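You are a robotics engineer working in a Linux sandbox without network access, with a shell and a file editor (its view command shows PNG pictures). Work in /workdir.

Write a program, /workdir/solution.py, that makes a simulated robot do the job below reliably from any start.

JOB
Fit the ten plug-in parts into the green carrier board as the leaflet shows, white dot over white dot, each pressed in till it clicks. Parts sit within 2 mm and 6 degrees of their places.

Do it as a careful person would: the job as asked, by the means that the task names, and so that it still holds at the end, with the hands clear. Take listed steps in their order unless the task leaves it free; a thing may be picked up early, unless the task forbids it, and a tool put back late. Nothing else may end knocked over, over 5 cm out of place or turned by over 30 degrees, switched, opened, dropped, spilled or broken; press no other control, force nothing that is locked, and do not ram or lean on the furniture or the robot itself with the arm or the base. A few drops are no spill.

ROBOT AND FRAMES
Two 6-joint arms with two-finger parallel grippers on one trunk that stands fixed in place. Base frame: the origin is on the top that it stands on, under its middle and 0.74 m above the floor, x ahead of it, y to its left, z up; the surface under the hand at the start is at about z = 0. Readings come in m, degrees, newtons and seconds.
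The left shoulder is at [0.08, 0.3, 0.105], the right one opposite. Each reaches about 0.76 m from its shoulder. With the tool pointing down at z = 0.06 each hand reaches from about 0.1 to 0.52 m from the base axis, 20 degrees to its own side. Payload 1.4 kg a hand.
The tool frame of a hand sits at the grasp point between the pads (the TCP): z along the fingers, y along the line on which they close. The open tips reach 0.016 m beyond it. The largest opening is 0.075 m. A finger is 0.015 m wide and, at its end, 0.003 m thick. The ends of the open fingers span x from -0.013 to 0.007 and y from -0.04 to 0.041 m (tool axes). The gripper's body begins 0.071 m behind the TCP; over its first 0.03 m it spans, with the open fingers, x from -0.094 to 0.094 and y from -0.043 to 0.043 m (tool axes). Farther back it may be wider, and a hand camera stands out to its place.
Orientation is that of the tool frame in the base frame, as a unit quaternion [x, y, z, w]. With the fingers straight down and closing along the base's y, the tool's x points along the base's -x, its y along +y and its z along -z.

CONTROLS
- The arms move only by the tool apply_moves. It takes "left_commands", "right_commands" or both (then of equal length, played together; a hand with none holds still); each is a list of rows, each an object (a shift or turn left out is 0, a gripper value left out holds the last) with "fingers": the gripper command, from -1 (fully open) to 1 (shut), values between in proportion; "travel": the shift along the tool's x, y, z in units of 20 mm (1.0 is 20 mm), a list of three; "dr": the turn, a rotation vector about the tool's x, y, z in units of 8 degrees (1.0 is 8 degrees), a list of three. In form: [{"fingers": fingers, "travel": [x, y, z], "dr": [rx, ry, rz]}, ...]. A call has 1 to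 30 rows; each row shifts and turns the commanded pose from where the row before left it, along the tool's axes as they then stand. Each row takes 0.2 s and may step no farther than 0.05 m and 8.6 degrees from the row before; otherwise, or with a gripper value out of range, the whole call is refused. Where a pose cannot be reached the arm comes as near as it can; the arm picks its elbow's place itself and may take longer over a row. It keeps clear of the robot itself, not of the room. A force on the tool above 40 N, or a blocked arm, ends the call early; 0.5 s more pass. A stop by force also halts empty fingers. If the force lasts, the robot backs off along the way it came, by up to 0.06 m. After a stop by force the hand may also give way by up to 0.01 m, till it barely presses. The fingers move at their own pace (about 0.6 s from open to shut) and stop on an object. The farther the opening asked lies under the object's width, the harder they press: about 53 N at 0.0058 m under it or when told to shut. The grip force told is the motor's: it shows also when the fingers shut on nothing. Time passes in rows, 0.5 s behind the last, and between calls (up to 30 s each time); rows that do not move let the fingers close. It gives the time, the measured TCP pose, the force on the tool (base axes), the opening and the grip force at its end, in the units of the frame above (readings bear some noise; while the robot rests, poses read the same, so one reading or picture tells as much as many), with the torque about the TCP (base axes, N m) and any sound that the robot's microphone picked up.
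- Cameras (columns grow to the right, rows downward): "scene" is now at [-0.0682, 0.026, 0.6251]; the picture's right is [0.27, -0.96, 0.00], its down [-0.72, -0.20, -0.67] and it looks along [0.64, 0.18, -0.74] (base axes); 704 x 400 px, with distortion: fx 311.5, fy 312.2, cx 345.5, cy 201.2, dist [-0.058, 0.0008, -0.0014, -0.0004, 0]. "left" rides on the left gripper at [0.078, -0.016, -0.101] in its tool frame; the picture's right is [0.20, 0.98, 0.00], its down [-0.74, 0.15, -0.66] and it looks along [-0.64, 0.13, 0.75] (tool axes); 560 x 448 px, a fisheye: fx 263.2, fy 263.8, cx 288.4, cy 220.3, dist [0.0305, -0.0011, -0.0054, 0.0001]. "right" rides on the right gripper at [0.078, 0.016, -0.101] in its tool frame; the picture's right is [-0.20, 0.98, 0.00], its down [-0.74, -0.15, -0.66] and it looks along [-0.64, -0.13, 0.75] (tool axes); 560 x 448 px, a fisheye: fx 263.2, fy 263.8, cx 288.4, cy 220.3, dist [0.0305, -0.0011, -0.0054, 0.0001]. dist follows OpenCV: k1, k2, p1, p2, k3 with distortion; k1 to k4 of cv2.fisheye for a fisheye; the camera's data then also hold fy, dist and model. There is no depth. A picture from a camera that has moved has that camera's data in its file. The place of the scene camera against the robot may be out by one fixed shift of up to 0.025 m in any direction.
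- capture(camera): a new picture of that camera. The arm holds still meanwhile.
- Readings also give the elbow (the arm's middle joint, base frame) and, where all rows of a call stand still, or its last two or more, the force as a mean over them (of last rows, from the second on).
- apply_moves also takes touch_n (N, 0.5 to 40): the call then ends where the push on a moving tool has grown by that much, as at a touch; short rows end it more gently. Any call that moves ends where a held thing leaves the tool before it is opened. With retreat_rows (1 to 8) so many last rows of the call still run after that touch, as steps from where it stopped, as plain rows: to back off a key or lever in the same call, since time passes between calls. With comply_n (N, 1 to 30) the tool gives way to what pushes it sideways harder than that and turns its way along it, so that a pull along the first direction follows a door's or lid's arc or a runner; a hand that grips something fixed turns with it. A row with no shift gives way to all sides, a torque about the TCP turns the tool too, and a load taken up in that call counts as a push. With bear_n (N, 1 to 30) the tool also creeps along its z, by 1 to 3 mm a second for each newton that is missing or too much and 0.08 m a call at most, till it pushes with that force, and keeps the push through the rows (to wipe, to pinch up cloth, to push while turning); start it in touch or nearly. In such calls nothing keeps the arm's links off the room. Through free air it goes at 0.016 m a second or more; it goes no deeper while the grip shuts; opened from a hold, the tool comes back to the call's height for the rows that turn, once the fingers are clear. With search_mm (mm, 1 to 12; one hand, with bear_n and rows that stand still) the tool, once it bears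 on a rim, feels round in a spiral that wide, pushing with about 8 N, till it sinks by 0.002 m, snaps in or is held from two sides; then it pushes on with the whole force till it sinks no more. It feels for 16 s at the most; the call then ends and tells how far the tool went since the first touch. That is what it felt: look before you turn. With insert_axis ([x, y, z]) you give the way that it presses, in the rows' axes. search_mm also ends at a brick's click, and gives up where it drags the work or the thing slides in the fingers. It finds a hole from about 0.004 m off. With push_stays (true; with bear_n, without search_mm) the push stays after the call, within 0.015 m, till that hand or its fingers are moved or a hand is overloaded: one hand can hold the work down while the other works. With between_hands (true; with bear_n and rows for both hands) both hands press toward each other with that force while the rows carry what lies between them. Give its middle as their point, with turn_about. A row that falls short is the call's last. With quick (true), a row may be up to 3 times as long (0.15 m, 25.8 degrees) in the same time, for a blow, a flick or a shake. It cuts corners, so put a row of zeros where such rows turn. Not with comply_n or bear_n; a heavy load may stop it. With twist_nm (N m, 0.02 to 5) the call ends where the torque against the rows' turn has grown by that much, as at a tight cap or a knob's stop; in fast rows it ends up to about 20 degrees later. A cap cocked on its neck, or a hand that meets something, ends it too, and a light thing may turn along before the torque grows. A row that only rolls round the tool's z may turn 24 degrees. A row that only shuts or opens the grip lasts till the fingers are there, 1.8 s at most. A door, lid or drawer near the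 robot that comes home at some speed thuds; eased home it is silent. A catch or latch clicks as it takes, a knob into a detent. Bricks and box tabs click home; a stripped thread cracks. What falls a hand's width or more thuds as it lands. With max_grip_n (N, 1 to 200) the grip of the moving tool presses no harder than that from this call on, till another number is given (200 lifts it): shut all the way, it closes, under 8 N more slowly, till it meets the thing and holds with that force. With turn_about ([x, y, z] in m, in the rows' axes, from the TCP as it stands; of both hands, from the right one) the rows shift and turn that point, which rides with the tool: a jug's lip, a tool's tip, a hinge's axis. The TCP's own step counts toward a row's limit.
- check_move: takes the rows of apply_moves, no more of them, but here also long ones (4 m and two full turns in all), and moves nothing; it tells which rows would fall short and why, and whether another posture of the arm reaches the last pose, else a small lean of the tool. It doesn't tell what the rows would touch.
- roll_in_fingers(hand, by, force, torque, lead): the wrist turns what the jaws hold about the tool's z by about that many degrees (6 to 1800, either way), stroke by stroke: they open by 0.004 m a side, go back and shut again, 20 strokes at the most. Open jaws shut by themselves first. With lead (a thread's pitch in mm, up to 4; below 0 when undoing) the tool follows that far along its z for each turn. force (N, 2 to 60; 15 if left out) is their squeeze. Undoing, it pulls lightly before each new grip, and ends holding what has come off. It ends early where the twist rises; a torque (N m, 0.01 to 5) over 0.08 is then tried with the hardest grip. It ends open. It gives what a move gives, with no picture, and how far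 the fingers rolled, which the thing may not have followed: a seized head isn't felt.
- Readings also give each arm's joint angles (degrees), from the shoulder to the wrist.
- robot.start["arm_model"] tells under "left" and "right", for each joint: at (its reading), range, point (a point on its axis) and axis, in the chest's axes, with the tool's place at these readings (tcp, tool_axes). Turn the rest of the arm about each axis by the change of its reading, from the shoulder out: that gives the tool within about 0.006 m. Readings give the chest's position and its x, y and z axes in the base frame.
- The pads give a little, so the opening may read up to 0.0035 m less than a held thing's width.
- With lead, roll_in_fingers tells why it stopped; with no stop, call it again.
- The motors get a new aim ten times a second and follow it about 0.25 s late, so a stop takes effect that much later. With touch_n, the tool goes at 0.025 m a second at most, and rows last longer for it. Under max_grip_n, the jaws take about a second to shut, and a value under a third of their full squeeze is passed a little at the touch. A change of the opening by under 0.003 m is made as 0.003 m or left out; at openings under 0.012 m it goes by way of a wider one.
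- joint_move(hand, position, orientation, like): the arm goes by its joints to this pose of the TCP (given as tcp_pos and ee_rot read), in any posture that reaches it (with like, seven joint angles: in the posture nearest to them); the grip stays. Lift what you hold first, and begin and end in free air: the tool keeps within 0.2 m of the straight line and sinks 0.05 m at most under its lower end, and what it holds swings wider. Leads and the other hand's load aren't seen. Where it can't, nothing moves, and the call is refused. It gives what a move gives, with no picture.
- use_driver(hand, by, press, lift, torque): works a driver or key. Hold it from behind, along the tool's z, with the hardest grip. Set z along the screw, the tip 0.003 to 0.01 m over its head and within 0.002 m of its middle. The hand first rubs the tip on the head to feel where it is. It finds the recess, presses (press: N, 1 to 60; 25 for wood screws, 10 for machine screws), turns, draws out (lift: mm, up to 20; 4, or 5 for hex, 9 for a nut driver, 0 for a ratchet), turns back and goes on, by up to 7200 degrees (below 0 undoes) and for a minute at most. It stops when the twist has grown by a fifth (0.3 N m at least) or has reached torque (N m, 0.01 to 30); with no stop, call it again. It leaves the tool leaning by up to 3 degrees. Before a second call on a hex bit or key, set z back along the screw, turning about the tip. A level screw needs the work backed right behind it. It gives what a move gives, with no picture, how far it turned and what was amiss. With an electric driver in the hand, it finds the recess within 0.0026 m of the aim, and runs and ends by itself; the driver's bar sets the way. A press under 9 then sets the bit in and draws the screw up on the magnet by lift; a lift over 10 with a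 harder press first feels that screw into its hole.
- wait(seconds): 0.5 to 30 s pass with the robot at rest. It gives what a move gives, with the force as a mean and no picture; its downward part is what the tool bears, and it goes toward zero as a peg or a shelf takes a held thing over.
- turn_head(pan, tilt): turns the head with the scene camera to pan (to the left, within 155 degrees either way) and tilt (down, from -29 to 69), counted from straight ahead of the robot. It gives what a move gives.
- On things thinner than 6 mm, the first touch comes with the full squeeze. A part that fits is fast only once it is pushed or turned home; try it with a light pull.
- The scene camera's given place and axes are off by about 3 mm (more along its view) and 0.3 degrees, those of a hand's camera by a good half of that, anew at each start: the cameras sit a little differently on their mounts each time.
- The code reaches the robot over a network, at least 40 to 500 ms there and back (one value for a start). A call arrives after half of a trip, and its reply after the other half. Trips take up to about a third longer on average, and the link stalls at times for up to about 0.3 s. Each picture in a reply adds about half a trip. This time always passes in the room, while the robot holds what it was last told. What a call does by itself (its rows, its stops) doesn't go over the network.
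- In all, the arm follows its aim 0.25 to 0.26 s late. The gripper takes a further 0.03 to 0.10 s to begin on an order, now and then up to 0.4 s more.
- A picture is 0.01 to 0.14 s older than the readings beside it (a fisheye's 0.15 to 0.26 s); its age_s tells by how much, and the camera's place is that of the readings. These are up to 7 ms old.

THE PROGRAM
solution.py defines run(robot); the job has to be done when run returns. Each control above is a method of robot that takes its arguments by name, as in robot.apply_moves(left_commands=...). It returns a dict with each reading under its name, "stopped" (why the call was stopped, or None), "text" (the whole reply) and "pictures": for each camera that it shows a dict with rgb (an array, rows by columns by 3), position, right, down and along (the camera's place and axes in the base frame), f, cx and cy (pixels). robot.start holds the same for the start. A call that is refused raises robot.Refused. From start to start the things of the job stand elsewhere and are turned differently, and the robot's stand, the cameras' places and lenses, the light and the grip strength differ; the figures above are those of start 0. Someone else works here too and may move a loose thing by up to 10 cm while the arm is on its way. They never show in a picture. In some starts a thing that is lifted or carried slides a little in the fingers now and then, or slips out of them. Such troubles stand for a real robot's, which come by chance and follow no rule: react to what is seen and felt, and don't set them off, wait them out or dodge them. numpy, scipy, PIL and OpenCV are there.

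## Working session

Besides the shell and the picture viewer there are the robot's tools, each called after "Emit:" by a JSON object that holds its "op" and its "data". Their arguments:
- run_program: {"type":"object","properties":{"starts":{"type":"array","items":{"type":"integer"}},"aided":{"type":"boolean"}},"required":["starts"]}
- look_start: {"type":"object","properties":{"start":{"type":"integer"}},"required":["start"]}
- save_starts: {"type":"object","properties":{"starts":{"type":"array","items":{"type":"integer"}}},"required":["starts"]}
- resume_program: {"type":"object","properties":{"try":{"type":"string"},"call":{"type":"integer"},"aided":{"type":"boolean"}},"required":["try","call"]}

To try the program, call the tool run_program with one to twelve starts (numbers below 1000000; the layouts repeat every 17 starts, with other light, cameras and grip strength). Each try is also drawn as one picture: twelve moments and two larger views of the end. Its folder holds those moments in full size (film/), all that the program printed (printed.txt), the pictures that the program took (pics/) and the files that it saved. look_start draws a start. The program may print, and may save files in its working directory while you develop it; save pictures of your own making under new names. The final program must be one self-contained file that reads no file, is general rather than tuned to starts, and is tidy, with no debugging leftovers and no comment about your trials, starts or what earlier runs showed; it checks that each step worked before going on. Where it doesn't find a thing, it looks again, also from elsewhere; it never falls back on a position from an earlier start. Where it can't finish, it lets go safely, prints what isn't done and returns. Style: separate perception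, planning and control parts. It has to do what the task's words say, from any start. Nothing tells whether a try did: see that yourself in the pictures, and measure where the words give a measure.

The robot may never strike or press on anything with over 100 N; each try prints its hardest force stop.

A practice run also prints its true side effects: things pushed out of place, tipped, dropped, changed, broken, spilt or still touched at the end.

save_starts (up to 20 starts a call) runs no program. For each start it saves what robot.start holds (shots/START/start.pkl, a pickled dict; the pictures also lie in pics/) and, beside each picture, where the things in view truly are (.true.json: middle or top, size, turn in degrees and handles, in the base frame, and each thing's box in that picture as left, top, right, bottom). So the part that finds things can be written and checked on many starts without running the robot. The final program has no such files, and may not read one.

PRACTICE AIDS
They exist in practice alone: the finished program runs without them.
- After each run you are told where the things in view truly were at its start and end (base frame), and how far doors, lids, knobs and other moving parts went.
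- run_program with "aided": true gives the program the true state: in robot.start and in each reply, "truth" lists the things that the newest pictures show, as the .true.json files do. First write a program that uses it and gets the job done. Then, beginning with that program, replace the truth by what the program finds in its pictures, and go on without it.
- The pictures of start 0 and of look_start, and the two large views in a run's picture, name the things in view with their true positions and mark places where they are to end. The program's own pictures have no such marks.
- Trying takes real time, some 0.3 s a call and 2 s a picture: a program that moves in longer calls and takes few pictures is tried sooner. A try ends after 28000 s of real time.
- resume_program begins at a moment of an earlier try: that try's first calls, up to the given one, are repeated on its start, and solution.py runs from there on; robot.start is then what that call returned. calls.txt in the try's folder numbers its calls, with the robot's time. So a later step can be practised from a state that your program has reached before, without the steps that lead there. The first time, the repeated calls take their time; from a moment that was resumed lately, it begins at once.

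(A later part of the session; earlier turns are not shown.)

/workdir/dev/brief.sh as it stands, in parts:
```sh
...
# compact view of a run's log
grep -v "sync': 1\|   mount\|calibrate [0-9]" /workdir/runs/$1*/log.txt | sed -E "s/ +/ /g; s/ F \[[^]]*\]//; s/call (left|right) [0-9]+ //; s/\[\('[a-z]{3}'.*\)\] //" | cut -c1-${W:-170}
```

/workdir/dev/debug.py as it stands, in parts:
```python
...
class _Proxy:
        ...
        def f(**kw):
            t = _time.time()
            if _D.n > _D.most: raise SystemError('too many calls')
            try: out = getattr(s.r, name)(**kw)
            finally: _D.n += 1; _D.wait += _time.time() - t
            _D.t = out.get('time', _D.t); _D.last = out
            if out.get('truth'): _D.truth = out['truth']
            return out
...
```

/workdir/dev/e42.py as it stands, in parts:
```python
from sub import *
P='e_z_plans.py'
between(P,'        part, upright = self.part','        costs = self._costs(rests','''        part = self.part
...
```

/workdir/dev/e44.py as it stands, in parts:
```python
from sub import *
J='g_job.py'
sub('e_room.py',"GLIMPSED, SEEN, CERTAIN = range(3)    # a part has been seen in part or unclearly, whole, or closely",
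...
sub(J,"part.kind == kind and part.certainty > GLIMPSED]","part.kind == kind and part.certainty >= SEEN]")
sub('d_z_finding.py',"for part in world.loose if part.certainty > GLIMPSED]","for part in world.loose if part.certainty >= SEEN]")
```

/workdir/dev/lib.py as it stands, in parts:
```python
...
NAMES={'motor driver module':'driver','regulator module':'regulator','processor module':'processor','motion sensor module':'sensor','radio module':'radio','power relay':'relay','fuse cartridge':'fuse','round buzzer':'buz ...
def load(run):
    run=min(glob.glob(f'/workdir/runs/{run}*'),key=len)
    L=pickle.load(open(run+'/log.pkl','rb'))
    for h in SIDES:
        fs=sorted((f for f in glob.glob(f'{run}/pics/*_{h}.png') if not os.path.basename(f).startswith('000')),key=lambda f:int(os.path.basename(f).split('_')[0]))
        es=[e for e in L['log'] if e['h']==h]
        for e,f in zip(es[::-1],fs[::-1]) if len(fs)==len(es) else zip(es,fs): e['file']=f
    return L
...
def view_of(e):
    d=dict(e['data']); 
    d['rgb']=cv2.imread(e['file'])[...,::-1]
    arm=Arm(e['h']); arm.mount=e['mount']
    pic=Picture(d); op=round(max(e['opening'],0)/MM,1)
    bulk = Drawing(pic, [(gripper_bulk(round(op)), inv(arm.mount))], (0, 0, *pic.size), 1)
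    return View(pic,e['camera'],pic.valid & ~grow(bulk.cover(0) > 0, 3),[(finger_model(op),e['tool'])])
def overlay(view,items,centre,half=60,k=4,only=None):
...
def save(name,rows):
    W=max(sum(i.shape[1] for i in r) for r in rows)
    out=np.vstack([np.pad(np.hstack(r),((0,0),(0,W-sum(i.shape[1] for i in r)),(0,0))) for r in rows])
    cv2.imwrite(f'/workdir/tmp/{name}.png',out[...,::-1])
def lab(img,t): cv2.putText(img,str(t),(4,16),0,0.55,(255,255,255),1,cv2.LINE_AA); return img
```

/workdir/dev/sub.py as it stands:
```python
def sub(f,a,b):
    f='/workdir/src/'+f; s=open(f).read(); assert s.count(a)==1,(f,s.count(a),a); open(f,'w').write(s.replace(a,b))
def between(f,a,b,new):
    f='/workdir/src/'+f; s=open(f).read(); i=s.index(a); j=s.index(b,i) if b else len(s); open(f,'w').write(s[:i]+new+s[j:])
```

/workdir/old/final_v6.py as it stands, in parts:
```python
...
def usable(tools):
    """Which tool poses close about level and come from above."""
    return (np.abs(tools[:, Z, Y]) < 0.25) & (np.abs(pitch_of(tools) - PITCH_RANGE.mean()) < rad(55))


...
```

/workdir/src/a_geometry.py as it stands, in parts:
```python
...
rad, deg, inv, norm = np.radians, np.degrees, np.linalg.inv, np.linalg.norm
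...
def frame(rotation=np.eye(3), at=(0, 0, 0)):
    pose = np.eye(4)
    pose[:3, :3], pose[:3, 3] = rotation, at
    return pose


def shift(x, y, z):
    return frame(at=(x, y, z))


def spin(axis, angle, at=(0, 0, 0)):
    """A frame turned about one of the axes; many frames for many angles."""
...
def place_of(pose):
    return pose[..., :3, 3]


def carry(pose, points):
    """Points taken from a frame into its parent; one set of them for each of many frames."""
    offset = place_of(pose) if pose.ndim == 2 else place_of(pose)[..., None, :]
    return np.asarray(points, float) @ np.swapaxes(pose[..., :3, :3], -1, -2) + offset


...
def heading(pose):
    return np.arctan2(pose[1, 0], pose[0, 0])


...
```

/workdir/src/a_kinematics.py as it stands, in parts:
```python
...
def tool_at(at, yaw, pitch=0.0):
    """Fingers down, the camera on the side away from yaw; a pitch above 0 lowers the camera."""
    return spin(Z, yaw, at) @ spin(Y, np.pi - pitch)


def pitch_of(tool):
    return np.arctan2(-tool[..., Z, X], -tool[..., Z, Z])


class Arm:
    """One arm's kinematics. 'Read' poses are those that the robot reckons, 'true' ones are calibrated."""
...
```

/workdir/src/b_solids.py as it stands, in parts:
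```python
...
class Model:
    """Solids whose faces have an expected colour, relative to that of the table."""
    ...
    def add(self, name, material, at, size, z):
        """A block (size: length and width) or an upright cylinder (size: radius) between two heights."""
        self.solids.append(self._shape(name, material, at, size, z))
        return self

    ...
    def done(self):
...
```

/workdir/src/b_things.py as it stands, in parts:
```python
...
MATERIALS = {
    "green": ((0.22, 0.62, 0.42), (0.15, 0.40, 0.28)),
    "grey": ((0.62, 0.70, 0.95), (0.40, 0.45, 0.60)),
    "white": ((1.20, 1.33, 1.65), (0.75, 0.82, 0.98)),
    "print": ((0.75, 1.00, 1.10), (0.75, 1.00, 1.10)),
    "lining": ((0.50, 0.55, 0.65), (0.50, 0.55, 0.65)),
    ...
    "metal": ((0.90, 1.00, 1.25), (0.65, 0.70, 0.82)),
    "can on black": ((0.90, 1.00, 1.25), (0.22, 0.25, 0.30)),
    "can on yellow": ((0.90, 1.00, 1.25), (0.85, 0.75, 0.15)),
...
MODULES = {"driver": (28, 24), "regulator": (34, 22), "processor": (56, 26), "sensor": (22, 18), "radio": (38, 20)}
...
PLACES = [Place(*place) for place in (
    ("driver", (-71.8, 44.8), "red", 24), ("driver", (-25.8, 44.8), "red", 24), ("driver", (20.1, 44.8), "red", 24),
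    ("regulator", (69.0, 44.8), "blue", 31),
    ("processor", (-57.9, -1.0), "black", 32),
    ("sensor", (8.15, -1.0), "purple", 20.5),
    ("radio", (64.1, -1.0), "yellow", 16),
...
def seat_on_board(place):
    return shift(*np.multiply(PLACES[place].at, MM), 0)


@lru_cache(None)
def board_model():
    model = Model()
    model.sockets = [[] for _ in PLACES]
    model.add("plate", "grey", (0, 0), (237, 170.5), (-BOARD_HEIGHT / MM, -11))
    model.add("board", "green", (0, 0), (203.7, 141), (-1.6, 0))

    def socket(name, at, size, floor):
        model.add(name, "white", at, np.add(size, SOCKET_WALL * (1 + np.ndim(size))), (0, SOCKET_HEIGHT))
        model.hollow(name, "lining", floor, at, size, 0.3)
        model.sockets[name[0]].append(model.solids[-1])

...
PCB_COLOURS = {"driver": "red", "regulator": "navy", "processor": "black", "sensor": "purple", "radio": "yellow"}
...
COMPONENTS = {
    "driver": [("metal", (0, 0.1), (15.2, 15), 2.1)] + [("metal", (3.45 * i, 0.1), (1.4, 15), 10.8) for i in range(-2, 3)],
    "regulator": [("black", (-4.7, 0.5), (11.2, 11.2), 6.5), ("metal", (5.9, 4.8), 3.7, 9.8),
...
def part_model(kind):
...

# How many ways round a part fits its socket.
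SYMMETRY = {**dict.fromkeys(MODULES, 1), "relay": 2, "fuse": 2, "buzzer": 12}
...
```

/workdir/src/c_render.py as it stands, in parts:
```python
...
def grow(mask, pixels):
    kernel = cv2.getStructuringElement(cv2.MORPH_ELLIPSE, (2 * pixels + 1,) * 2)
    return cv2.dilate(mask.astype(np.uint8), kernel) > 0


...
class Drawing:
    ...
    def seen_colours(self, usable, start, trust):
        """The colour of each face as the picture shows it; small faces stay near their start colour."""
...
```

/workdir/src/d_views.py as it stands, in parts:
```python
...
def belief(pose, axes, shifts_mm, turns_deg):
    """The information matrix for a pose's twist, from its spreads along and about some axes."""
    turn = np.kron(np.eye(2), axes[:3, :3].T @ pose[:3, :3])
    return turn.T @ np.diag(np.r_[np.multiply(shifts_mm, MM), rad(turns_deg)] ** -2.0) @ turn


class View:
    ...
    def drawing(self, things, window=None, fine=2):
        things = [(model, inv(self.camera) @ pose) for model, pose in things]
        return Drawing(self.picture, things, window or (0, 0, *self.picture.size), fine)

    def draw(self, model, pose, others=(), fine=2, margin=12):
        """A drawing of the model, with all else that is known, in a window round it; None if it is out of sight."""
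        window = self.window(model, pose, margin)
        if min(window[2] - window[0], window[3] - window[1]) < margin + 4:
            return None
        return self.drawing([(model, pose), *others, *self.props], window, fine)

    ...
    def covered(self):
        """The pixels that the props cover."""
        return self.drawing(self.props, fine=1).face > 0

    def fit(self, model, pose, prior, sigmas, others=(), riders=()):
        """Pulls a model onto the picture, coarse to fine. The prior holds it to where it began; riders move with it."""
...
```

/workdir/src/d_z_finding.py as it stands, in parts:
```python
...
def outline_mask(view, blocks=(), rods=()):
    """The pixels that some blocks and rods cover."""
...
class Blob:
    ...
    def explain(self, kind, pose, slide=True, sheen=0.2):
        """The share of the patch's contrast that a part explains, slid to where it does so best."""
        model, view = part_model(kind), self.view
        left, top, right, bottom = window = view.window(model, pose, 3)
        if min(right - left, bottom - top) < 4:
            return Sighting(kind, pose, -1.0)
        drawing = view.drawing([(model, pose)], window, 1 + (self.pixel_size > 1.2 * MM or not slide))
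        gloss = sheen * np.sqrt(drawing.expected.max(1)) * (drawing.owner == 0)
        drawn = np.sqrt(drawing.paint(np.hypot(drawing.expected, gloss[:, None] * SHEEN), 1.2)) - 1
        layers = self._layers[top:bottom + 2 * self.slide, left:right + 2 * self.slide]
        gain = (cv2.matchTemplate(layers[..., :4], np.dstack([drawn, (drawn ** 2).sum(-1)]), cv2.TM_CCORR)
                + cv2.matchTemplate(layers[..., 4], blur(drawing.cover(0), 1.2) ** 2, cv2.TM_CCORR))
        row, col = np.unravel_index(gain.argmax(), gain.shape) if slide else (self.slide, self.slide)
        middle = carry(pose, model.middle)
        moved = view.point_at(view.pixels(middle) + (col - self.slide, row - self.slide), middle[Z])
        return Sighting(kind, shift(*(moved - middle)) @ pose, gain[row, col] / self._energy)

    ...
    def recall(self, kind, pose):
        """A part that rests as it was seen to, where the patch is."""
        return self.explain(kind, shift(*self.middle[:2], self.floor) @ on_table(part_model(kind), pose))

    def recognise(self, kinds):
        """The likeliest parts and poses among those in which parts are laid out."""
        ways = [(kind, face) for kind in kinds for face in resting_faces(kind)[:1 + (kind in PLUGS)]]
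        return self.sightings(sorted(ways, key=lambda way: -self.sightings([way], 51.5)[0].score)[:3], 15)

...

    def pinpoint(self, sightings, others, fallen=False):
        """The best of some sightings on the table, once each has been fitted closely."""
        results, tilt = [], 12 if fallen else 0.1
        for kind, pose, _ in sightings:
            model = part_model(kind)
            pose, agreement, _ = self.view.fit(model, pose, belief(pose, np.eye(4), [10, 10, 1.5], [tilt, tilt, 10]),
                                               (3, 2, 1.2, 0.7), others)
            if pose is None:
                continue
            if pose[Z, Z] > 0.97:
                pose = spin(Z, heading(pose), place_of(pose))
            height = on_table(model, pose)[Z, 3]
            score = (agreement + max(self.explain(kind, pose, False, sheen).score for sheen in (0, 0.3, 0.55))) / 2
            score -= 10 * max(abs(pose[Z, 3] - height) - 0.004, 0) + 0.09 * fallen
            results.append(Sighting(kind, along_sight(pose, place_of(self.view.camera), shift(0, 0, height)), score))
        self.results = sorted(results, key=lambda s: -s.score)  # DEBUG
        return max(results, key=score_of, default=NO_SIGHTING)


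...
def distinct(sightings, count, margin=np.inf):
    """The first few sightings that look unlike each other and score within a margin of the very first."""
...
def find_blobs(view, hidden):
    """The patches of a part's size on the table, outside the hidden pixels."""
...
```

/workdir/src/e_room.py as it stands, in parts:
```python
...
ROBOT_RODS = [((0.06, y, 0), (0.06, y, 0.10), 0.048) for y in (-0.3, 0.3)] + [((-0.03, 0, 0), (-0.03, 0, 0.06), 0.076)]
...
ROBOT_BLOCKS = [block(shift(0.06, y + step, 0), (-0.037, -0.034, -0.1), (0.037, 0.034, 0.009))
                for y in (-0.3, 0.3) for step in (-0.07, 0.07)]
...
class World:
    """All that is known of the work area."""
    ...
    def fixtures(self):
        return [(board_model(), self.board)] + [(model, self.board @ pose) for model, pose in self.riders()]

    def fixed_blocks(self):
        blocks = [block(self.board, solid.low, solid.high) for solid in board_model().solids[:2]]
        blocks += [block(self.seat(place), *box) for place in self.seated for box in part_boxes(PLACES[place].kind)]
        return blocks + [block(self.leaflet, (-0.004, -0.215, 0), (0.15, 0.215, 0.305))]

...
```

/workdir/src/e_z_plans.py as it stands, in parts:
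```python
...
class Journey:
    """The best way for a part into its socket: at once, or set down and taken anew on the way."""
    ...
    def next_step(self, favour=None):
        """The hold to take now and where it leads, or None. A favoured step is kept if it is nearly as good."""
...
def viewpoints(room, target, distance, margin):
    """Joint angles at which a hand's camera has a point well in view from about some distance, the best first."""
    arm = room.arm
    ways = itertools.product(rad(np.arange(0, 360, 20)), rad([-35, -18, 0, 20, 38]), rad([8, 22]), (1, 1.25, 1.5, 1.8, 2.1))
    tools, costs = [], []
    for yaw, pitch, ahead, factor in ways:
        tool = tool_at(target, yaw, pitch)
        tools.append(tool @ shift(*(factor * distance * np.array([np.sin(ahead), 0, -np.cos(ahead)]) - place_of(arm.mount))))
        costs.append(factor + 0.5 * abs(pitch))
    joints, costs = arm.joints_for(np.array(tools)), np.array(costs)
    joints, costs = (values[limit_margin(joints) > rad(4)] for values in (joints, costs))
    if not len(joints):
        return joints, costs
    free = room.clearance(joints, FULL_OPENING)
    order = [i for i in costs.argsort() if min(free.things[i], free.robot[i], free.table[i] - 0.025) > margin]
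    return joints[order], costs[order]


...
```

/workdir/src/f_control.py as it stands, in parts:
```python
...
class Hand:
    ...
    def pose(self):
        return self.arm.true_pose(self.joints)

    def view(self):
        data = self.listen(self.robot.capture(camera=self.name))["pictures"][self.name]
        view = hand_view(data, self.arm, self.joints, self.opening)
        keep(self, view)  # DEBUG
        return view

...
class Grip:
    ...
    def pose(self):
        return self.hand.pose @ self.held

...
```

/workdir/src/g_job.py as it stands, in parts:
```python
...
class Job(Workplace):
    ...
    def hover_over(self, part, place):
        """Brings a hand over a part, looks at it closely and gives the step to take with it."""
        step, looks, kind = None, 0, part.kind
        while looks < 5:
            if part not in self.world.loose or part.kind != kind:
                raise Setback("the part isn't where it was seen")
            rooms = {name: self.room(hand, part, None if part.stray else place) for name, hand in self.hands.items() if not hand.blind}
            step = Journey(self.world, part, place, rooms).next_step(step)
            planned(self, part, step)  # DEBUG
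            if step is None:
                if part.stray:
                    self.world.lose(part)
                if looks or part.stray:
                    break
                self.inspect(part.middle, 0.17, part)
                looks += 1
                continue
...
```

```bash
cd /workdir/dev && cat > q3.py <<'EOF'
from lib import *
E=[e for e in pickle.load(open('looks.pkl','rb')) if e['t']['tilt']<5 and NAMES[e['t']['name']] in MODULES]
E=[e for i,e in enumerate(E) if (pitch_of(e['tool'])>rad(10) and i%2==0) or i%5==0 or e['score']<0.7]
out={}
for e in E[int(sys.argv[2])::2]:
    k=NAMES[e['t']['name']]; v=view_of(e); w=World(e['wboard'],shift(0.7,0,0)); w.seated=e['seated']
    hidden=grow(outline_mask(v,w.fixed_blocks()[:-1]+ROBOT_BLOCKS,ROBOT_RODS)|v.covered(),2); c=place_of(e['pose'])
    bs=[b for b in find_blobs(v,hidden) if norm((b.middle-c)[:2])<0.025]
    if not bs: continue
    b=min(bs,key=lambda b:norm(b.middle-c)); yaw=rad(e['t']['yaw'])
    rec=b.recognise([k]); b.pinpoint([b.recall(k,spin(Z,yaw)),*distinct(rec,5,0.2)],w.fixtures())
    ok=lambda s:abs((heading(s.pose)-yaw+np.pi)%(2*np.pi)-np.pi)<rad(20)
    good=[s for s in b.results if ok(s)]; bad=[s.score for s in b.results if not ok(s)]
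    out[e['run'],e['n']]=(k,deg(pitch_of(e['tool'])),good[0].score if good else 0,max(bad,default=0),deg(heading(good[0].pose)-yaw) if good else 99,place_of(good[0].pose) if good else c,ok(rec[0]),rec[0].score)
pickle.dump(out,open(f'/workdir/tmp/q3_{sys.argv[1]}_{sys.argv[2]}.pkl','wb'))
EOF
cat > q4.py <<'EOF'
import pickle,sys,numpy as np
np.set_printoptions(precision=2,suppress=True,linewidth=150)
R={t:{**pickle.load(open(f'/workdir/tmp/q3_{t}_0.pkl','rb')),**pickle.load(open(f'/workdir/tmp/q3_{t}_1.pkl','rb'))} for t in sys.argv[1:]}
first=R[sys.argv[1]]
for k in ('driver','regulator','processor','sensor','radio'):
    for t,r in R.items():
        v=[(x,first[key]) for key,x in r.items() if x[0]==k and key in first]; s=np.array([x[2] for x,_ in v]); m=np.array([x[2]-x[3] for x,_ in v]); y=np.array([(x[4]+180)%360-180 for x,_ in v])
        d=np.array([np.linalg.norm(x[5]-f[5])*1000 for x,f in v])
        print(k,t,len(v),'score',np.percentile(s,[0,5,25,50]),'margin',np.sort(m)[:5],np.median(m).round(2),'yaw rms',np.sqrt((y**2).mean()).round(2),'moved',np.percentile(d,[50,95]),'coarse ok',np.mean([x[6] for x,_ in v]).round(2),np.percentile([x[7] for x,_ in v],[5,50]))
EOF
(python q3.py old 0 & python q3.py old 1; wait)
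cat > e45.py <<'EOF'
from sub import *
T='b_things.py'
sub(T,'''    "can on black"''','''    "fin gaps": ((0.22, 0.24, 0.29), (0.65, 0.70, 0.82)),
    "shadow": ((0.30, 0.30, 0.30), (0.30, 0.30, 0.30)),
    "can on black"''')
sub(T,'"driver": [("metal", (0, 0.1), (15.2, 15), 2.1)]','"driver": [("fin gaps", (0, 0.1), (15.2, 15), 2.1)]')
sub(T,'# How many ways round','''@lru_cache(None)
def shadow_model(kind):
    return Model().add("shadow", "shadow", (0, 0), np.subtract(MODULES[kind], (10, 1)), (0, 0.05)).done()


def shadows(kind, pose):
    """The shadow under a module that stands, with its pose in the module's frame."""
    return [(shadow_model(kind), np.eye(4))] if kind in MODULES and pose[Z, Z] > 0.97 else []


# How many ways round''')
F='d_z_finding.py'
sub(F,"        drawing = view.drawing([(model, pose)], window, 1 +","        things = [(model, pose)] + [(shadow, pose) for shadow, _ in shadows(kind, pose) if not self.floor]\n        drawing = view.drawing(things, window, 1 +")
sub(F,"(3, 2, 1.2, 0.7), others)\n            if pose is None","(3, 2, 1.2, 0.7), others, shadows(kind, pose))\n            if pose is None")
EOF
python e45.py; (python q3.py new 0 & python q3.py new 1; wait); python q4.py old new
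```

```text
driver old 73 score [0.49 0.61 0.62 0.63] margin [-0.06 -0.06 -0.06 -0.06 -0.05] -0.01 yaw rms 0.76 moved [0. 0.] coarse ok 0.4 [0.63 0.77]
driver new 73 score [0.49 0.75 0.87 0.88] margin [-0.    0.04  0.05  0.06  0.08] 0.1 yaw rms 0.32 moved [1.42 2.86] coarse ok 0.97 [0.69 0.9 ]
regulator old 15 score [0.61 0.63 0.68 0.76] margin [0.13 0.16 0.2  0.2  0.22] 0.32 yaw rms 0.48 moved [0. 0.] coarse ok 1.0 [0.3  0.77]
regulator new 15 score [0.61 0.66 0.72 0.79] margin [0.16 0.19 0.2  0.22 0.23] 0.32 yaw rms 0.42 moved [0.   0.22] coarse ok 1.0 [0.3  0.78]
processor old 15 score [0.61 0.64 0.7  0.86] margin [0.13 0.15 0.17 0.65 0.72] 0.86 yaw rms 0.45 moved [0. 0.] coarse ok 1.0 [0.04 0.86]
processor new 15 score [0.61 0.64 0.7  0.86] margin [0.13 0.15 0.17 0.29 0.65] 0.86 yaw rms 0.46 moved [0.   0.03] coarse ok 1.0 [0.04 0.86]
sensor old 8 score [0.59 0.62 0.78 0.87] margin [0.1  0.66 0.81 0.84 0.9 ] 0.87 yaw rms 0.58 moved [0. 0.] coarse ok 1.0 [0.26 0.76]
sensor new 8 score [0.6  0.66 0.82 0.89] margin [0.1  0.75 0.84 0.87 0.9 ] 0.89 yaw rms 0.55 moved [0.07 0.21] coarse ok 1.0 [0.3  0.77]
radio old 11 score [0.61 0.69 0.79 0.83] margin [0.22 0.77 0.79 0.79 0.82] 0.83 yaw rms 0.31 moved [0. 0.] coarse ok 1.0 [0.26 0.74]
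radio new 11 score [0.61 0.69 0.79 0.83] margin [0.22 0.77 0.79 0.79 0.82] 0.83 yaw rms 0.32 moved [0.   0.04] coarse ok 1.0 [0.26 0.74]
```

```bash
cd /workdir/dev && cat > q5.py <<'EOF'
from lib import *
r={**pickle.load(open('/workdir/tmp/q3_new_0.pkl','rb')),**pickle.load(open('/workdir/tmp/q3_new_1.pkl','rb'))}
E={(e['run'],e['n']):e for e in pickle.load(open('looks.pkl','rb'))}
rows=[[],[],[],[]]
for i,(key,x) in enumerate(sorted(r.items(),key=lambda kv:min(kv[1][2]-0.5,kv[1][2]-kv[1][3]+0.05))[:12]):
    print(key,x[0],np.round(x[1:5],2),round(x[7],2)); e=E[key]; v=view_of(e); m=part_model(x[0]); p=spin(Z,rad(e['t']['yaw']+x[4]),x[5])
    a,b=overlay(v,[(m,p)],carry(p,m.middle),60,2); rows[i//6*2].append(lab(a,key[1])); rows[i//6*2+1].append(b)
save('ov',rows)
EOF
python q5.py
```

```text
('033_start3', 166) driver [-0.25  0.49  0.49 -0.3 ] -0.75
('033_start11', 132) driver [-0.14  0.49  0.45  0.24] -0.96
('033_start0', 154) driver [-0.2   0.53  0.48 -0.28] -0.85
('033_start3', 272) sensor [-0.37  0.6   0.51 -0.76] 0.21
('032_start4', 292) regulator [-17.77   0.61   0.    -0.11] 0.27
('031_start16', 290) processor [ 0.14  0.61  0.46 -0.23] 0.62
('033_start0', 167) radio [0.23 0.61 0.39 0.01] -0.11
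('032_start13', 145) driver [-0.25  0.74  0.68 -0.35] 0.81
('033_start1', 1535) driver [38.43  0.88  0.81 -0.25] 0.91
('033_start1', 1499) driver [38.52  0.88  0.8   0.17] 0.9
('033_start1', 416) driver [39.06  0.88  0.79 -0.1 ] 0.9
('033_start1', 261) driver [39.22  0.88  0.79 -0.33] 0.91
```

View /workdir/tmp/ov.png

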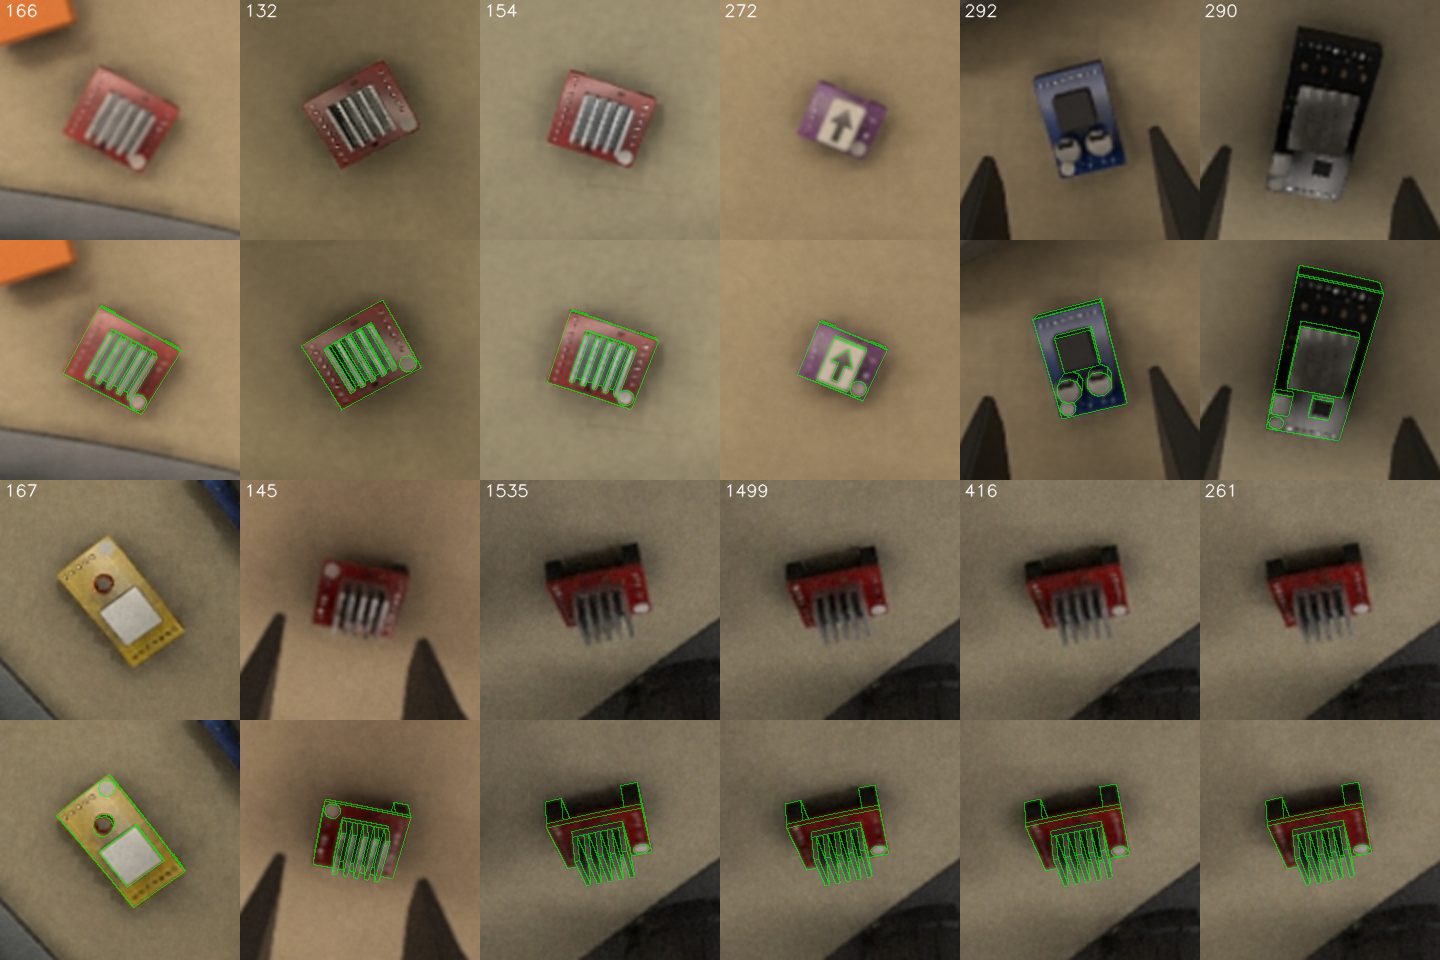

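```bash
cd /workdir/dev && cat > q6.py <<'EOF'
from lib import *
E=[e for e in pickle.load(open('looks.pkl','rb')) if e['t']['tilt']<5 and NAMES[e['t']['name']]=='driver']
E=[e for i,e in enumerate(E) if (e['run']!='033_start1' or i%12==0) and (i%3==0 or e['score']<0.76 or e['run']=='033_start1')]
B=[]
for e in E:
    v=view_of(e); w=World(e['wboard'],shift(0.7,0,0)); w.seated=e['seated']
    hidden=grow(outline_mask(v,w.fixed_blocks()[:-1]+ROBOT_BLOCKS,ROBOT_RODS)|v.covered(),2); c=place_of(e['pose'])
    bs=[b for b in find_blobs(v,hidden) if norm((b.middle-c)[:2])<0.025]
    if not bs: continue
    b=min(bs,key=lambda b:norm(b.middle-c)); yaw=rad(e['t']['yaw']); m=part_model('driver'); fits=[]
    for d in (0,90,180,270):
        s=b.recall('driver',spin(Z,yaw+rad(d))); f=v.fit(m,s.pose,belief(s.pose,np.eye(4),[10,10,1.5],[.1,.1,10]),(3,2,1.2,0.7),w.fixtures(),shadows('driver',s.pose)); fits.append(f)
    if all(f.pose is not None for f in fits): B.append((e,b,fits))
    v._grounds.clear()
print(len(B))
A=np.array([[f.agreement for f in fits] for _,_,fits in B]); print('agreement',np.sort(A[:,0])[:6],'margin',np.sort(A[:,0]-A[:,1:].max(1))[:8])
for g in (0.22,0.35,0.5,0.9):
    MATERIALS['fin gaps']=((g,g*1.1,g*1.35),(0.65,0.70,0.82)); part_model.cache_clear()
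    X_=np.array([[[b.explain('driver',f.pose,False,s).score for s in (0,0.2,0.3,0.55,0.8)] for f in fits] for _,b,fits in B])
    for name,idx in (('3',[0,2,3]),('4',[0,2,3,4])):
        S=(A+X_[...,idx].max(-1))/2
        print(g,name,'score',np.sort(S[:,0])[:6],np.median(S[:,0]).round(2),'margin',np.sort(S[:,0]-S[:,1:].max(1))[:8],np.median(S[:,0]-S[:,1:].max(1)).round(2),'coarse',np.sort(X_[:,0,1])[:5])
EOF
python q6.py
```

```text
60
agreement [0.669 0.72  0.733 0.738 0.742 0.744] margin [-0.013  0.051  0.052  0.054  0.057  0.072  0.073  0.073]
0.22 3 score [0.49  0.491 0.536 0.592 0.742 0.747] 0.86 margin [-0.004  0.041  0.052  0.062  0.066  0.079  0.086  0.091] 0.13 coarse [-0.945 -0.838 -0.817  0.097  0.544]
0.22 4 score [0.49  0.491 0.536 0.592 0.742 0.747] 0.86 margin [-0.004  0.041  0.052  0.062  0.066  0.079  0.086  0.091] 0.13 coarse [-0.945 -0.838 -0.817  0.097  0.544]
0.35 3 score [0.524 0.554 0.588 0.642 0.736 0.755] 0.86 margin [-0.004  0.039  0.052  0.065  0.066  0.079  0.086  0.091] 0.13 coarse [-0.788 -0.597 -0.594  0.265  0.604]
0.35 4 score [0.524 0.554 0.588 0.642 0.736 0.755] 0.86 margin [-0.004  0.039  0.052  0.065  0.066  0.079  0.086  0.091] 0.13 coarse [-0.788 -0.597 -0.594  0.265  0.604]
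0.5 3 score [0.536 0.591 0.612 0.675 0.725 0.754] 0.85 margin [-0.004  0.037  0.052  0.066  0.068  0.079  0.086  0.091] 0.13 coarse [-0.669 -0.425 -0.405  0.403  0.628]
0.5 4 score [0.536 0.591 0.612 0.675 0.725 0.754] 0.85 margin [-0.004  0.037  0.052  0.066  0.068  0.079  0.086  0.091] 0.13 coarse [-0.669 -0.425 -0.405  0.403  0.628]
0.9 3 score [0.47  0.543 0.555 0.683 0.706 0.717] 0.84 margin [-0.002  0.033  0.053  0.066  0.068  0.079  0.087  0.091] 0.13 coarse [-0.595 -0.302 -0.222  0.525  0.563]
0.9 4 score [0.47  0.543 0.555 0.683 0.706 0.717] 0.84 margin [-0.002  0.033  0.053  0.066  0.068  0.079  0.087  0.091] 0.13 coarse [-0.595 -0.302 -0.222  0.525  0.563]
```

```bash
cd /workdir/dev && cat > e46.py <<'EOF'
from sub import *
sub('b_things.py','"fin gaps": ((0.22, 0.24, 0.29)','"fin gaps": ((0.45, 0.50, 0.60)')
F='d_z_finding.py'
sub(F,'''    def pinpoint(self''','''    def _dot_missing(self, kind, pose):
        """1 if a module's white dot should be in view but doesn't stand out from its PCB, down to 0 if it plainly does."""
        model, view = part_model(kind), self.view
        drawing = view.draw(model, pose)
        if kind not in MODULES or drawing is None:
            return 0
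        whiteness = (drawing.seen_colours(view.usable[drawing.pixels], drawing.expected * view.light, 3) / view.light).min(1)
        dot, pcb = (whiteness[1 + model.tags[name, material, Z]] for name, material in (("dot", "white"), ("pcb", PCB_COLOURS[kind])))
        return np.clip(1 - (dot - pcb) / 0.35, 0, 1)

    def pinpoint(self''')
sub(F,"- 0.004, 0) + 0.09 * fallen","- 0.004, 0) + 0.09 * fallen + 0.1 * self._dot_missing(kind, pose)")
EOF
python e46.py; sed -i "s/^E=\[e for i,e in enumerate(E) if (pitch_of.*/E=[e for i,e in enumerate(E) if (e['run']!='033_start1' or i%12==0) and (i%2==0 or e['score']<0.76 or pitch_of(e['tool'])>0.2)]/" q3.py; (python q3.py new 0 & python q3.py new 1; wait); python q4.py new; python q5.py
```

```text
driver new 75 score [0.54 0.71 0.83 0.86] margin [-0.    0.05  0.05  0.07  0.08] 0.19 yaw rms 0.44 moved [0. 0.] coarse ok 0.99 [0.46 0.81]
regulator new 30 score [0.61 0.68 0.75 0.82] margin [0.22 0.24 0.26 0.3  0.34] 0.82 yaw rms 0.39 moved [0. 0.] coarse ok 1.0 [0.4  0.82]
processor new 25 score [0.61 0.65 0.84 0.86] margin [0.13 0.19 0.2  0.26 0.27] 0.86 yaw rms 0.38 moved [0. 0.] coarse ok 1.0 [0.3  0.86]
sensor new 20 score [0.58 0.74 0.83 0.87] margin [0.07 0.75 0.78 0.81 0.82] 0.87 yaw rms 0.55 moved [0. 0.] coarse ok 1.0 [0.47 0.76]
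radio new 15 score [0.61 0.7  0.8  0.83] margin [0.25 0.74 0.79 0.79 0.8 ] 0.83 yaw rms 0.39 moved [0. 0.] coarse ok 1.0 [0.45 0.75]
('033_start11', 132) driver [-0.14  0.54  0.49  0.21] -0.72
('033_start3', 166) driver [-0.25  0.58  0.58 -0.18] -0.34
('033_start3', 272) sensor [-0.37  0.58  0.51 -0.76] 0.21
('033_start0', 154) driver [-0.2   0.61  0.55 -0.22] -0.5
('032_start4', 292) regulator [-17.77   0.61   0.    -0.11] 0.27
('031_start16', 290) processor [ 0.14  0.61  0.42 -0.23] 0.62
('033_start0', 167) radio [0.23 0.61 0.36 0.01] -0.11
('032_start13', 145) driver [-0.25  0.73  0.66 -0.3 ] 0.78
('031_start16', 30) driver [18.32  0.85  0.77  0.7 ] 0.8
('031_start15', 266) processor [-0.24  0.65  0.51  0.85] -0.36
('033_start0', 173) processor [-0.29  0.65  0.   -0.61] 0.21
('033_start3', 1123) driver [-28.76   0.67   0.     0.2 ] 0.35
```

```bash
cd /workdir/dev && cat > e47.py <<'EOF'
from sub import *
F='d_z_finding.py'
between(F,'    def _dot_missing','    def pinpoint(self','')
sub(F," + 0.1 * self._dot_missing(kind, pose)","")
sub('e_z_plans.py',"costs.append(factor + 0.5 * abs(pitch))","costs.append(factor + 0.5 * abs(pitch) + 0.3 * (abs(pitch + ahead) < rad(15)))    # the lamps glare from straight above")
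sub('g_job.py','''            step = Journey(self.world, part, place, rooms).next_step(step)
''','''            last, step = step, Journey(self.world, part, place, rooms).next_step(step)
            if looks > 1 and last and step and last[:2] != step[:2]:
                part.failed_holds[last.hand, last.number] += 1
''')
EOF
python e47.py; python - <<'EOF'
from lib import *
t=tool_at((0.3,0,0),0,rad(20)); m=Arm('left').mount
for pitch,ahead in ((20,8),(-18,22),(0,8),(-35,22),(-35,8)):
    t=tool_at((0.3,0,0),0,rad(pitch)); a=rad(ahead); c=(t@shift(*(0.2*np.array([np.sin(a),0,-np.cos(a)])-place_of(m)))@m)[:3,3]-(0.3,0,0); print(pitch,ahead,deg(np.arccos(c[2]/norm(c))))
EOF
grep -v "sync': 1\|   mount\|calibrate [0-9]" ../runs/033_start11/log.txt | sed -E "s/ +/ /g; s/call (left|right) [0-9]+ //" | cut -c1-330 | awk -F'[][ ]' '$2>=240 && $2<=330' | grep -v "socket b\|LANDED\|=====\|bad hold" | head -50
```

```text
20 8 27.999999999999996
-18 22 3.99999999999995
0 8 8.000000000000027
-35 22 12.999999999999996
-35 8 27.00000000000001
[243 510s] {'bear_n': 12} [310.6 70.4 49.6] F [4.4, -5.3, 11.8] w 14.00 
[245 513s] {'bear_n': 20} [310.7 70.9 48.1] F [3.6, -4.8, 19.3] w 14.00 heard: snap
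[250 517s] plan left 5.2 w 34.00 pitch -18 cant 0 [320. 320. 0.] y30.0 up [0. 0. 1.]
[252 519s] check: left hand would fall short: row 20, 21, 22 (row 20: the arm would meet the robot's body; short by 0.012 m and 0.0 degrees; no clear posture reaches the last pose from here; it does with the tool turned by [-5.0, 13.0, 6.0] degrees about the base axes)
[252 519s] plan left 5.0 w 34.00 pitch -18 cant 0 [320. 320. 0.] y30.0 up [0. 0. 1.]
[254 521s] check: left hand would fall short: row 22, 23, 24, 25 (row 22: the arm would meet the robot's body; short by 0.005 m and 0.0 degrees; no clear posture reaches the last pose from here; it does with the tool turned by [6.0, 13.0, 4.0] degrees about the base axes)
[254 521s] plan left 7.2 w 22.00 pitch 0 cant 0 [320. 320. 0.] y90.0 up [0. 0. 1.]
[256 523s] check: left hand would fall short: row 26, 27 (row 26: the arm would meet the robot's body; short by 0.022 m and 0.0 degrees; no clear posture reaches the last pose from here; it does with the tool turned by [-5.0, 14.0, 1.0] degrees about the base axes)
[256 523s] plan left 11.2 w 22.00 pitch -18 cant 0 [320. 320. 0.] y-60.0 up [0. 0. 1.]
[258 525s] check: left hand would fall short: row 26 (row 26: the arm would meet the robot's body; short by 0.022 m and 0.0 degrees; another posture of the arm reaches the last pose)
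[258 525s] plan right 34.1 w 34.00 pitch 38 cant 0 [120. -80. 0.] y-150.0 up [0. 0. 1.]
[267 549s] seen exactly regulator 0.69 [103.5 194.4 0. ] y-161.3 [('reg', 0.584, -161), ('reg', 0.557, -161), ('reg', 0.519, -156), ('reg', 0.487, 41), ('reg', 0.453, 150), ('reg', 0.45, 24), ('reg', 0.438, -28), ('reg', 0.423, 59), ('reg', 0.398, 132), ('reg', 0.372, -118)] | vs truth [-2. 4. -0.] yaw 1 tilt 0/0
[267 549s] plan right 34.1 w 34.00 pitch 38 cant 0 [120. -80. 0.] y-150.0 up [0. 0. 1.]
[270 554s] {} [109. 181.4 57.9] F [0.0, 0.8, 2.7] w 41.90 right hand out of reach, approached as far as the arm can: row 3 (row 3: the arm would meet the robot's body; short by 0.008 m and 0.0 degrees)
[270 554s] trouble: a pose is out of reach
[274 558s] SETBACK a pose is out of reach
[274 558s] plan right 18.0 w 34.00 pitch 48 cant 0 [120. -80. 0.] y-150.0 up [0. 0. 1.]
[276 560s] check: right hand would fall short: row 9, 10, 11 (row 9: the arm would meet the robot's body; short by 0.007 m and 0.0 degrees; no clear posture reaches the last pose from here; it does with the tool turned by [-3.0, 9.0, 12.0] degrees about the base axes)
[276 560s] plan right 18.1 w 34.00 pitch 48 cant 0 [120. -80. 0.] y-150.0 up [0. 0. 1.]
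[278 562s] check: right hand would fall short: row 11 (row 11: the arm would meet the robot's body; short by 0.018 m and 0.0 degrees; another posture of the arm reaches the last pose)
[278 562s] plan left 5.6 w 34.00 pitch -18 cant -8 [320. 320. 0.] y30.0 up [0. 0. 1.]
[283 576s] check: left hand would fall short: row 25, 26, 27, 28 (row 25: the arm would meet the robot's body; short by 0.012 m and 1.0 degrees; no clear posture reaches the last pose from here)
[283 576s] plan left 5.8 w 34.00 pitch -18 cant -8 [320. 320. 0.] y30.0 up [0. 0. 1.]
[285 577s] check: left hand would fall short: row 25, 26, 27, 28 (row 25: the arm would meet the robot's body; short by 0.011 m and 1.0 degrees; no clear posture reaches the last pose from here; it does with the tool turned by [-5.0, 13.0, 6.0] degrees about the base axes)
[285 577s] plan left 11.3 w 22.00 pitch -18 cant 12 [320. 320. 0.] y-60.0 up [0. 0. 1.]
[287 579s] check: left hand would fall short: row 25, 26, 27 (row 25: the arm would meet the robot's body; short by 0.012 m and 1.0 degrees; no clear posture reaches the last pose from here)
[287 579s] plan right 34.1 w 34.00 pitch 38 cant 0 [120. -80. 0.] y-150.0 up [0. 0. 1.]
[290 582s] check: right hand would fall short: row 25, 26, 27, 28 (row 25: the arm would meet the robot's body; short by 0.007 m and 0.0 degrees; another posture of the arm reaches the last pose)
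[290 582s] plan right 34.0 w 34.00 pitch 38 cant 0 [120. -80. 0.] y-150.0 up [0. 0. 1.]
[292 584s] check: right hand would fall short: row 25, 26, 27, 28 (row 25: the arm would meet the robot's body; short by 0.013 m and 0.0 degrees; no clear posture reaches the last pose from here; it does with the tool turned by [7.0, 11.0, 7.0] degrees about the base axes)
[292 584s] plan left 5.5 w 34.00 pitch -18 cant 8 [320. 320. 0.] y30.0 up [0. 0. 1.]
[295 587s] check: left hand would fall short: row 24, 25, 26, 27, 28 (row 24: the arm would meet the robot's body; short by 0.006 m and 0.0 degrees; no clear posture reaches the last pose from here; it does with the tool turned by [7.0, 12.0, 6.0] degrees about the base axes)
[295 587s] plan right 18.3 w 34.00 pitch 49 cant 6 [120. -80. 0.] y-150.0 up [0. 0. 1.]
[298 590s] check: right hand would fall short: row 25, 26, 27, 28 (row 25: the arm would meet the robot's body; short by 0.005 m and 0.0 degrees; another posture of the arm reaches the last pose)
[298 590s] plan left 11.5 w 22.00 pitch -18 cant 12 [320. 320. 0.] y-60.0 up [0. 0. 1.]
[301 593s] check: left hand would fall short: row 25 (row 25: the arm would meet the robot's body; short by 0.006 m and 1.0 degrees; another posture of the arm reaches the last pose)
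[301 593s] plan left 35.0 w 34.00 pitch -36 cant 0 [320. 320. 0.] y30.0 up [0. 0. 1.]
[303 595s] check: left hand would fall short: row 24, 25, 26, 27, 28 (row 24: the arm would meet the robot's body; short by 0.003 m and 2.0 degrees; another posture of the arm reaches the last pose)
[303 595s] plan left 35.2 w 34.00 pitch -36 cant 0 [320. 320. 0.] y30.0 up [0. 0. 1.]
[305 597s] check: left hand would fall short: row 25, 26, 27, 28 (row 25: the arm would meet the robot's body; short by 0.007 m and 4.0 degrees; another posture of the arm reaches the last pose)
[305 597s] plan right 18.4 w 34.00 pitch 49 cant 6 [120. -80. 0.] y-150.0 up [0. 0. 1.]
[312 611s] seen exactly regulator 0.65 [103.6 194.4 0. ] y-161.3 [('reg', 0.508, -160), ('reg', 0.498, -162), ('reg', 0.483, 37), ('reg', 0.473, 71), ('reg', 0.46, -162), ('reg', 0.446, 140), ('reg', 0.441, -30), ('reg', 0.425, 155), ('reg', 0.413, 27), ('reg', 0.342, -112)] | vs truth [-2. 4. -0.] yaw 1 tilt 0/0
[312 611s] plan right 18.4 w 34.00 pitch 49 cant 6 [120. -80. 0.] y-150.0 up [0. 0. 1.]
[319 622s] grasped w 33.10 N 51.70 off [ 0.8 2.4 5.2 8.4 -2.4 -0. ]
[321 624s] in hand p 0.45 [-1. -0.1 -0.6] | vs truth [-1. 2. 0.] yaw 2 tilt 5/1
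[324 631s] in hand same (0.75, 0, 0) | vs truth [-1. 2. -0.] yaw 2 tilt 1/5
[329 636s] plan left 6.0 w 22.00 pitch 0 cant 0 final
```

```bash
cd /workdir/dev && cat > mk_strays.py <<'EOF'
from lib import *
out=[]
for run in sorted(glob.glob('/workdir/runs/03[2-9]_*')):
    L=load(os.path.basename(run)); log=L['log']
    for i,e in enumerate(log):
        if e['h']!='stray': continue
        vs=[dict(x) for x in log[max(i-4,0):i] if x.get('tag')=='view']
        cams=e['cameras']; vs=[x for x in vs if any(norm(place_of(c)-place_of(x['camera']))<0.015 for c in cams)]
        ts={}
        for x in vs:
            for t in x.pop('truth'):
                if t['name'] in NAMES: ts[t['name'],tuple(np.round(t['centre'],2))]=t
        B=inv(e['board']); seats=[carry(seat_on_board(p),part_model(PLACES[p].kind).middle) for p in e['seated']]
        c=[t for t in ts.values() if NAMES[t['name']]==e['kind'] and (np.abs(carry(B,t['centre'])[:2])<(0.14,0.105)).all() and all(norm(carry(B,t['centre'])-s)>0.008 for s in seats)]
        out.append(dict(e,run=os.path.basename(run),views=vs,t=c[0] if c else None,others=[t for t in ts.values() if t not in c]))
pickle.dump(out,open('strays.pkl','wb'))
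for i,o in enumerate(out):
    t=o['t']; p=o['pose']; m=part_model(o['kind'])
    print(i,o['run'],o['n'],o['kind'],len(o['views']),None if t is None else ((carry(inv(o['board']),t['centre'])*1000).round(),t['tilt']),'->',None if p is None else 'FALSE' if t is None else round(norm(carry(p,m.middle)-t['centre'])*1000))
EOF
python mk_strays.py | grep -v "None -> None"
```

```text
0 032_start13 397 radio 3 (array([60.,  0., 16.]), 0) -> 2
1 032_start15 188 driver 4 None -> FALSE
2 032_start15 217 driver 4 None -> FALSE
3 032_start15 249 driver 4 (array([-140.,    6.,   -7.]), 112) -> 2
4 032_start15 501 sensor 4 (array([-13., -33.,   9.]), 0) -> 1
5 032_start2 69 driver 4 None -> FALSE
6 032_start2 273 processor 4 (array([-73.,   3.,   7.]), 0) -> 1
8 032_start4 66 driver 4 (array([-69.,  48.,  16.]), 0) -> 1
9 032_start4 395 processor 4 (array([ 99., -49.,   7.]), 180) -> 1
10 032_start7 466 radio 4 (array([ 10., -16.,   8.]), 126) -> 3
11 032_start8 66 driver 4 None -> FALSE
12 032_start8 260 driver 4 (array([24., 41., 16.]), 0) -> 2
13 032_start8 634 fuse 4 (array([-64.,  25.,  10.]), 127) -> 2
14 033_start0 140 driver 4 (array([-26.,  46.,  11.]), 0) -> None
15 033_start0 277 driver 4 (array([-26.,  46.,  11.]), 0) -> None
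16 033_start0 373 driver 4 (array([ 2., 46., 14.]), 95) -> 1
17 033_start0 491 regulator 4 (array([ 19., -20.,   9.]), 171) -> 1
18 033_start0 503 regulator 4 (array([ 19., -20.,   9.]), 171) -> 1
19 033_start0 828 sensor 4 None -> FALSE
27 033_start1 987 buzzer 4 (array([ 56., -45.,  11.]), 45) -> None
28 033_start1 1079 buzzer 4 (array([ 56., -45.,  11.]), 45) -> 1
29 033_start1 1091 buzzer 4 (array([ 56., -45.,  11.]), 45) -> 1
30 033_start10 102 driver 4 (array([ 41., -93.,  -5.]), 151) -> 2
33 033_start10 912 fuse 3 (array([ -1., -43.,  11.]), 0) -> 2
34 033_start11 156 driver 4 (array([-24.,  42.,  15.]), 39) -> 1
35 033_start3 244 driver 4 (array([21., 43., 13.]), 29) -> None
36 033_start3 386 driver 4 (array([21., 43., 13.]), 29) -> 1
37 033_start3 399 driver 4 (array([21., 43., 13.]), 29) -> None
38 033_start3 861 fuse 3 (array([ 32., -37.,   5.]), 90) -> 3
39 033_start3 998 driver 3 (array([21., 43., 13.]), 29) -> None
40 033_start3 1085 driver 4 (array([21., 43., 13.]), 29) -> 1
41 033_start3 1098 driver 3 (array([21., 43., 13.]), 29) -> 0
42 033_start5 117 driver 4 (array([-73.,  45.,  11.]), 0) -> 2
43 033_start5 534 sensor 4 (array([-57., -27.,   9.]), 180) -> 1
44 033_start5 548 sensor 4 (array([-57., -27.,   9.]), 180) -> 1
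45 033_start6 98 driver 4 None -> FALSE
47 033_start6 257 driver 4 (array([-35., -28.,  10.]), 0) -> 3
48 033_start6 274 driver 4 (array([-35., -28.,  10.]), 0) -> 3
49 033_start6 433 regulator 4 (array([-17.,  24.,  14.]), 152) -> 2
50 033_start6 451 regulator 3 (array([-17.,  24.,  14.]), 152) -> 5
51 033_start6 484 regulator 4 (array([-8., 28., 10.]), 179) -> 3
52 033_start6 1148 regulator 4 (array([70., 44., 13.]), 38) -> 3
53 033_start9 187 driver 4 (array([-31., 103.,  -2.]), 99) -> 2
54 033_start9 199 driver 4 (array([-31., 103.,  -2.]), 99) -> 2
55 033_start9 237 driver 4 None -> FALSE
56 033_start9 250 driver 3 None -> FALSE
59 033_start9 880 fuse 3 (array([  1., -59.,   8.]), 110) -> 2
```

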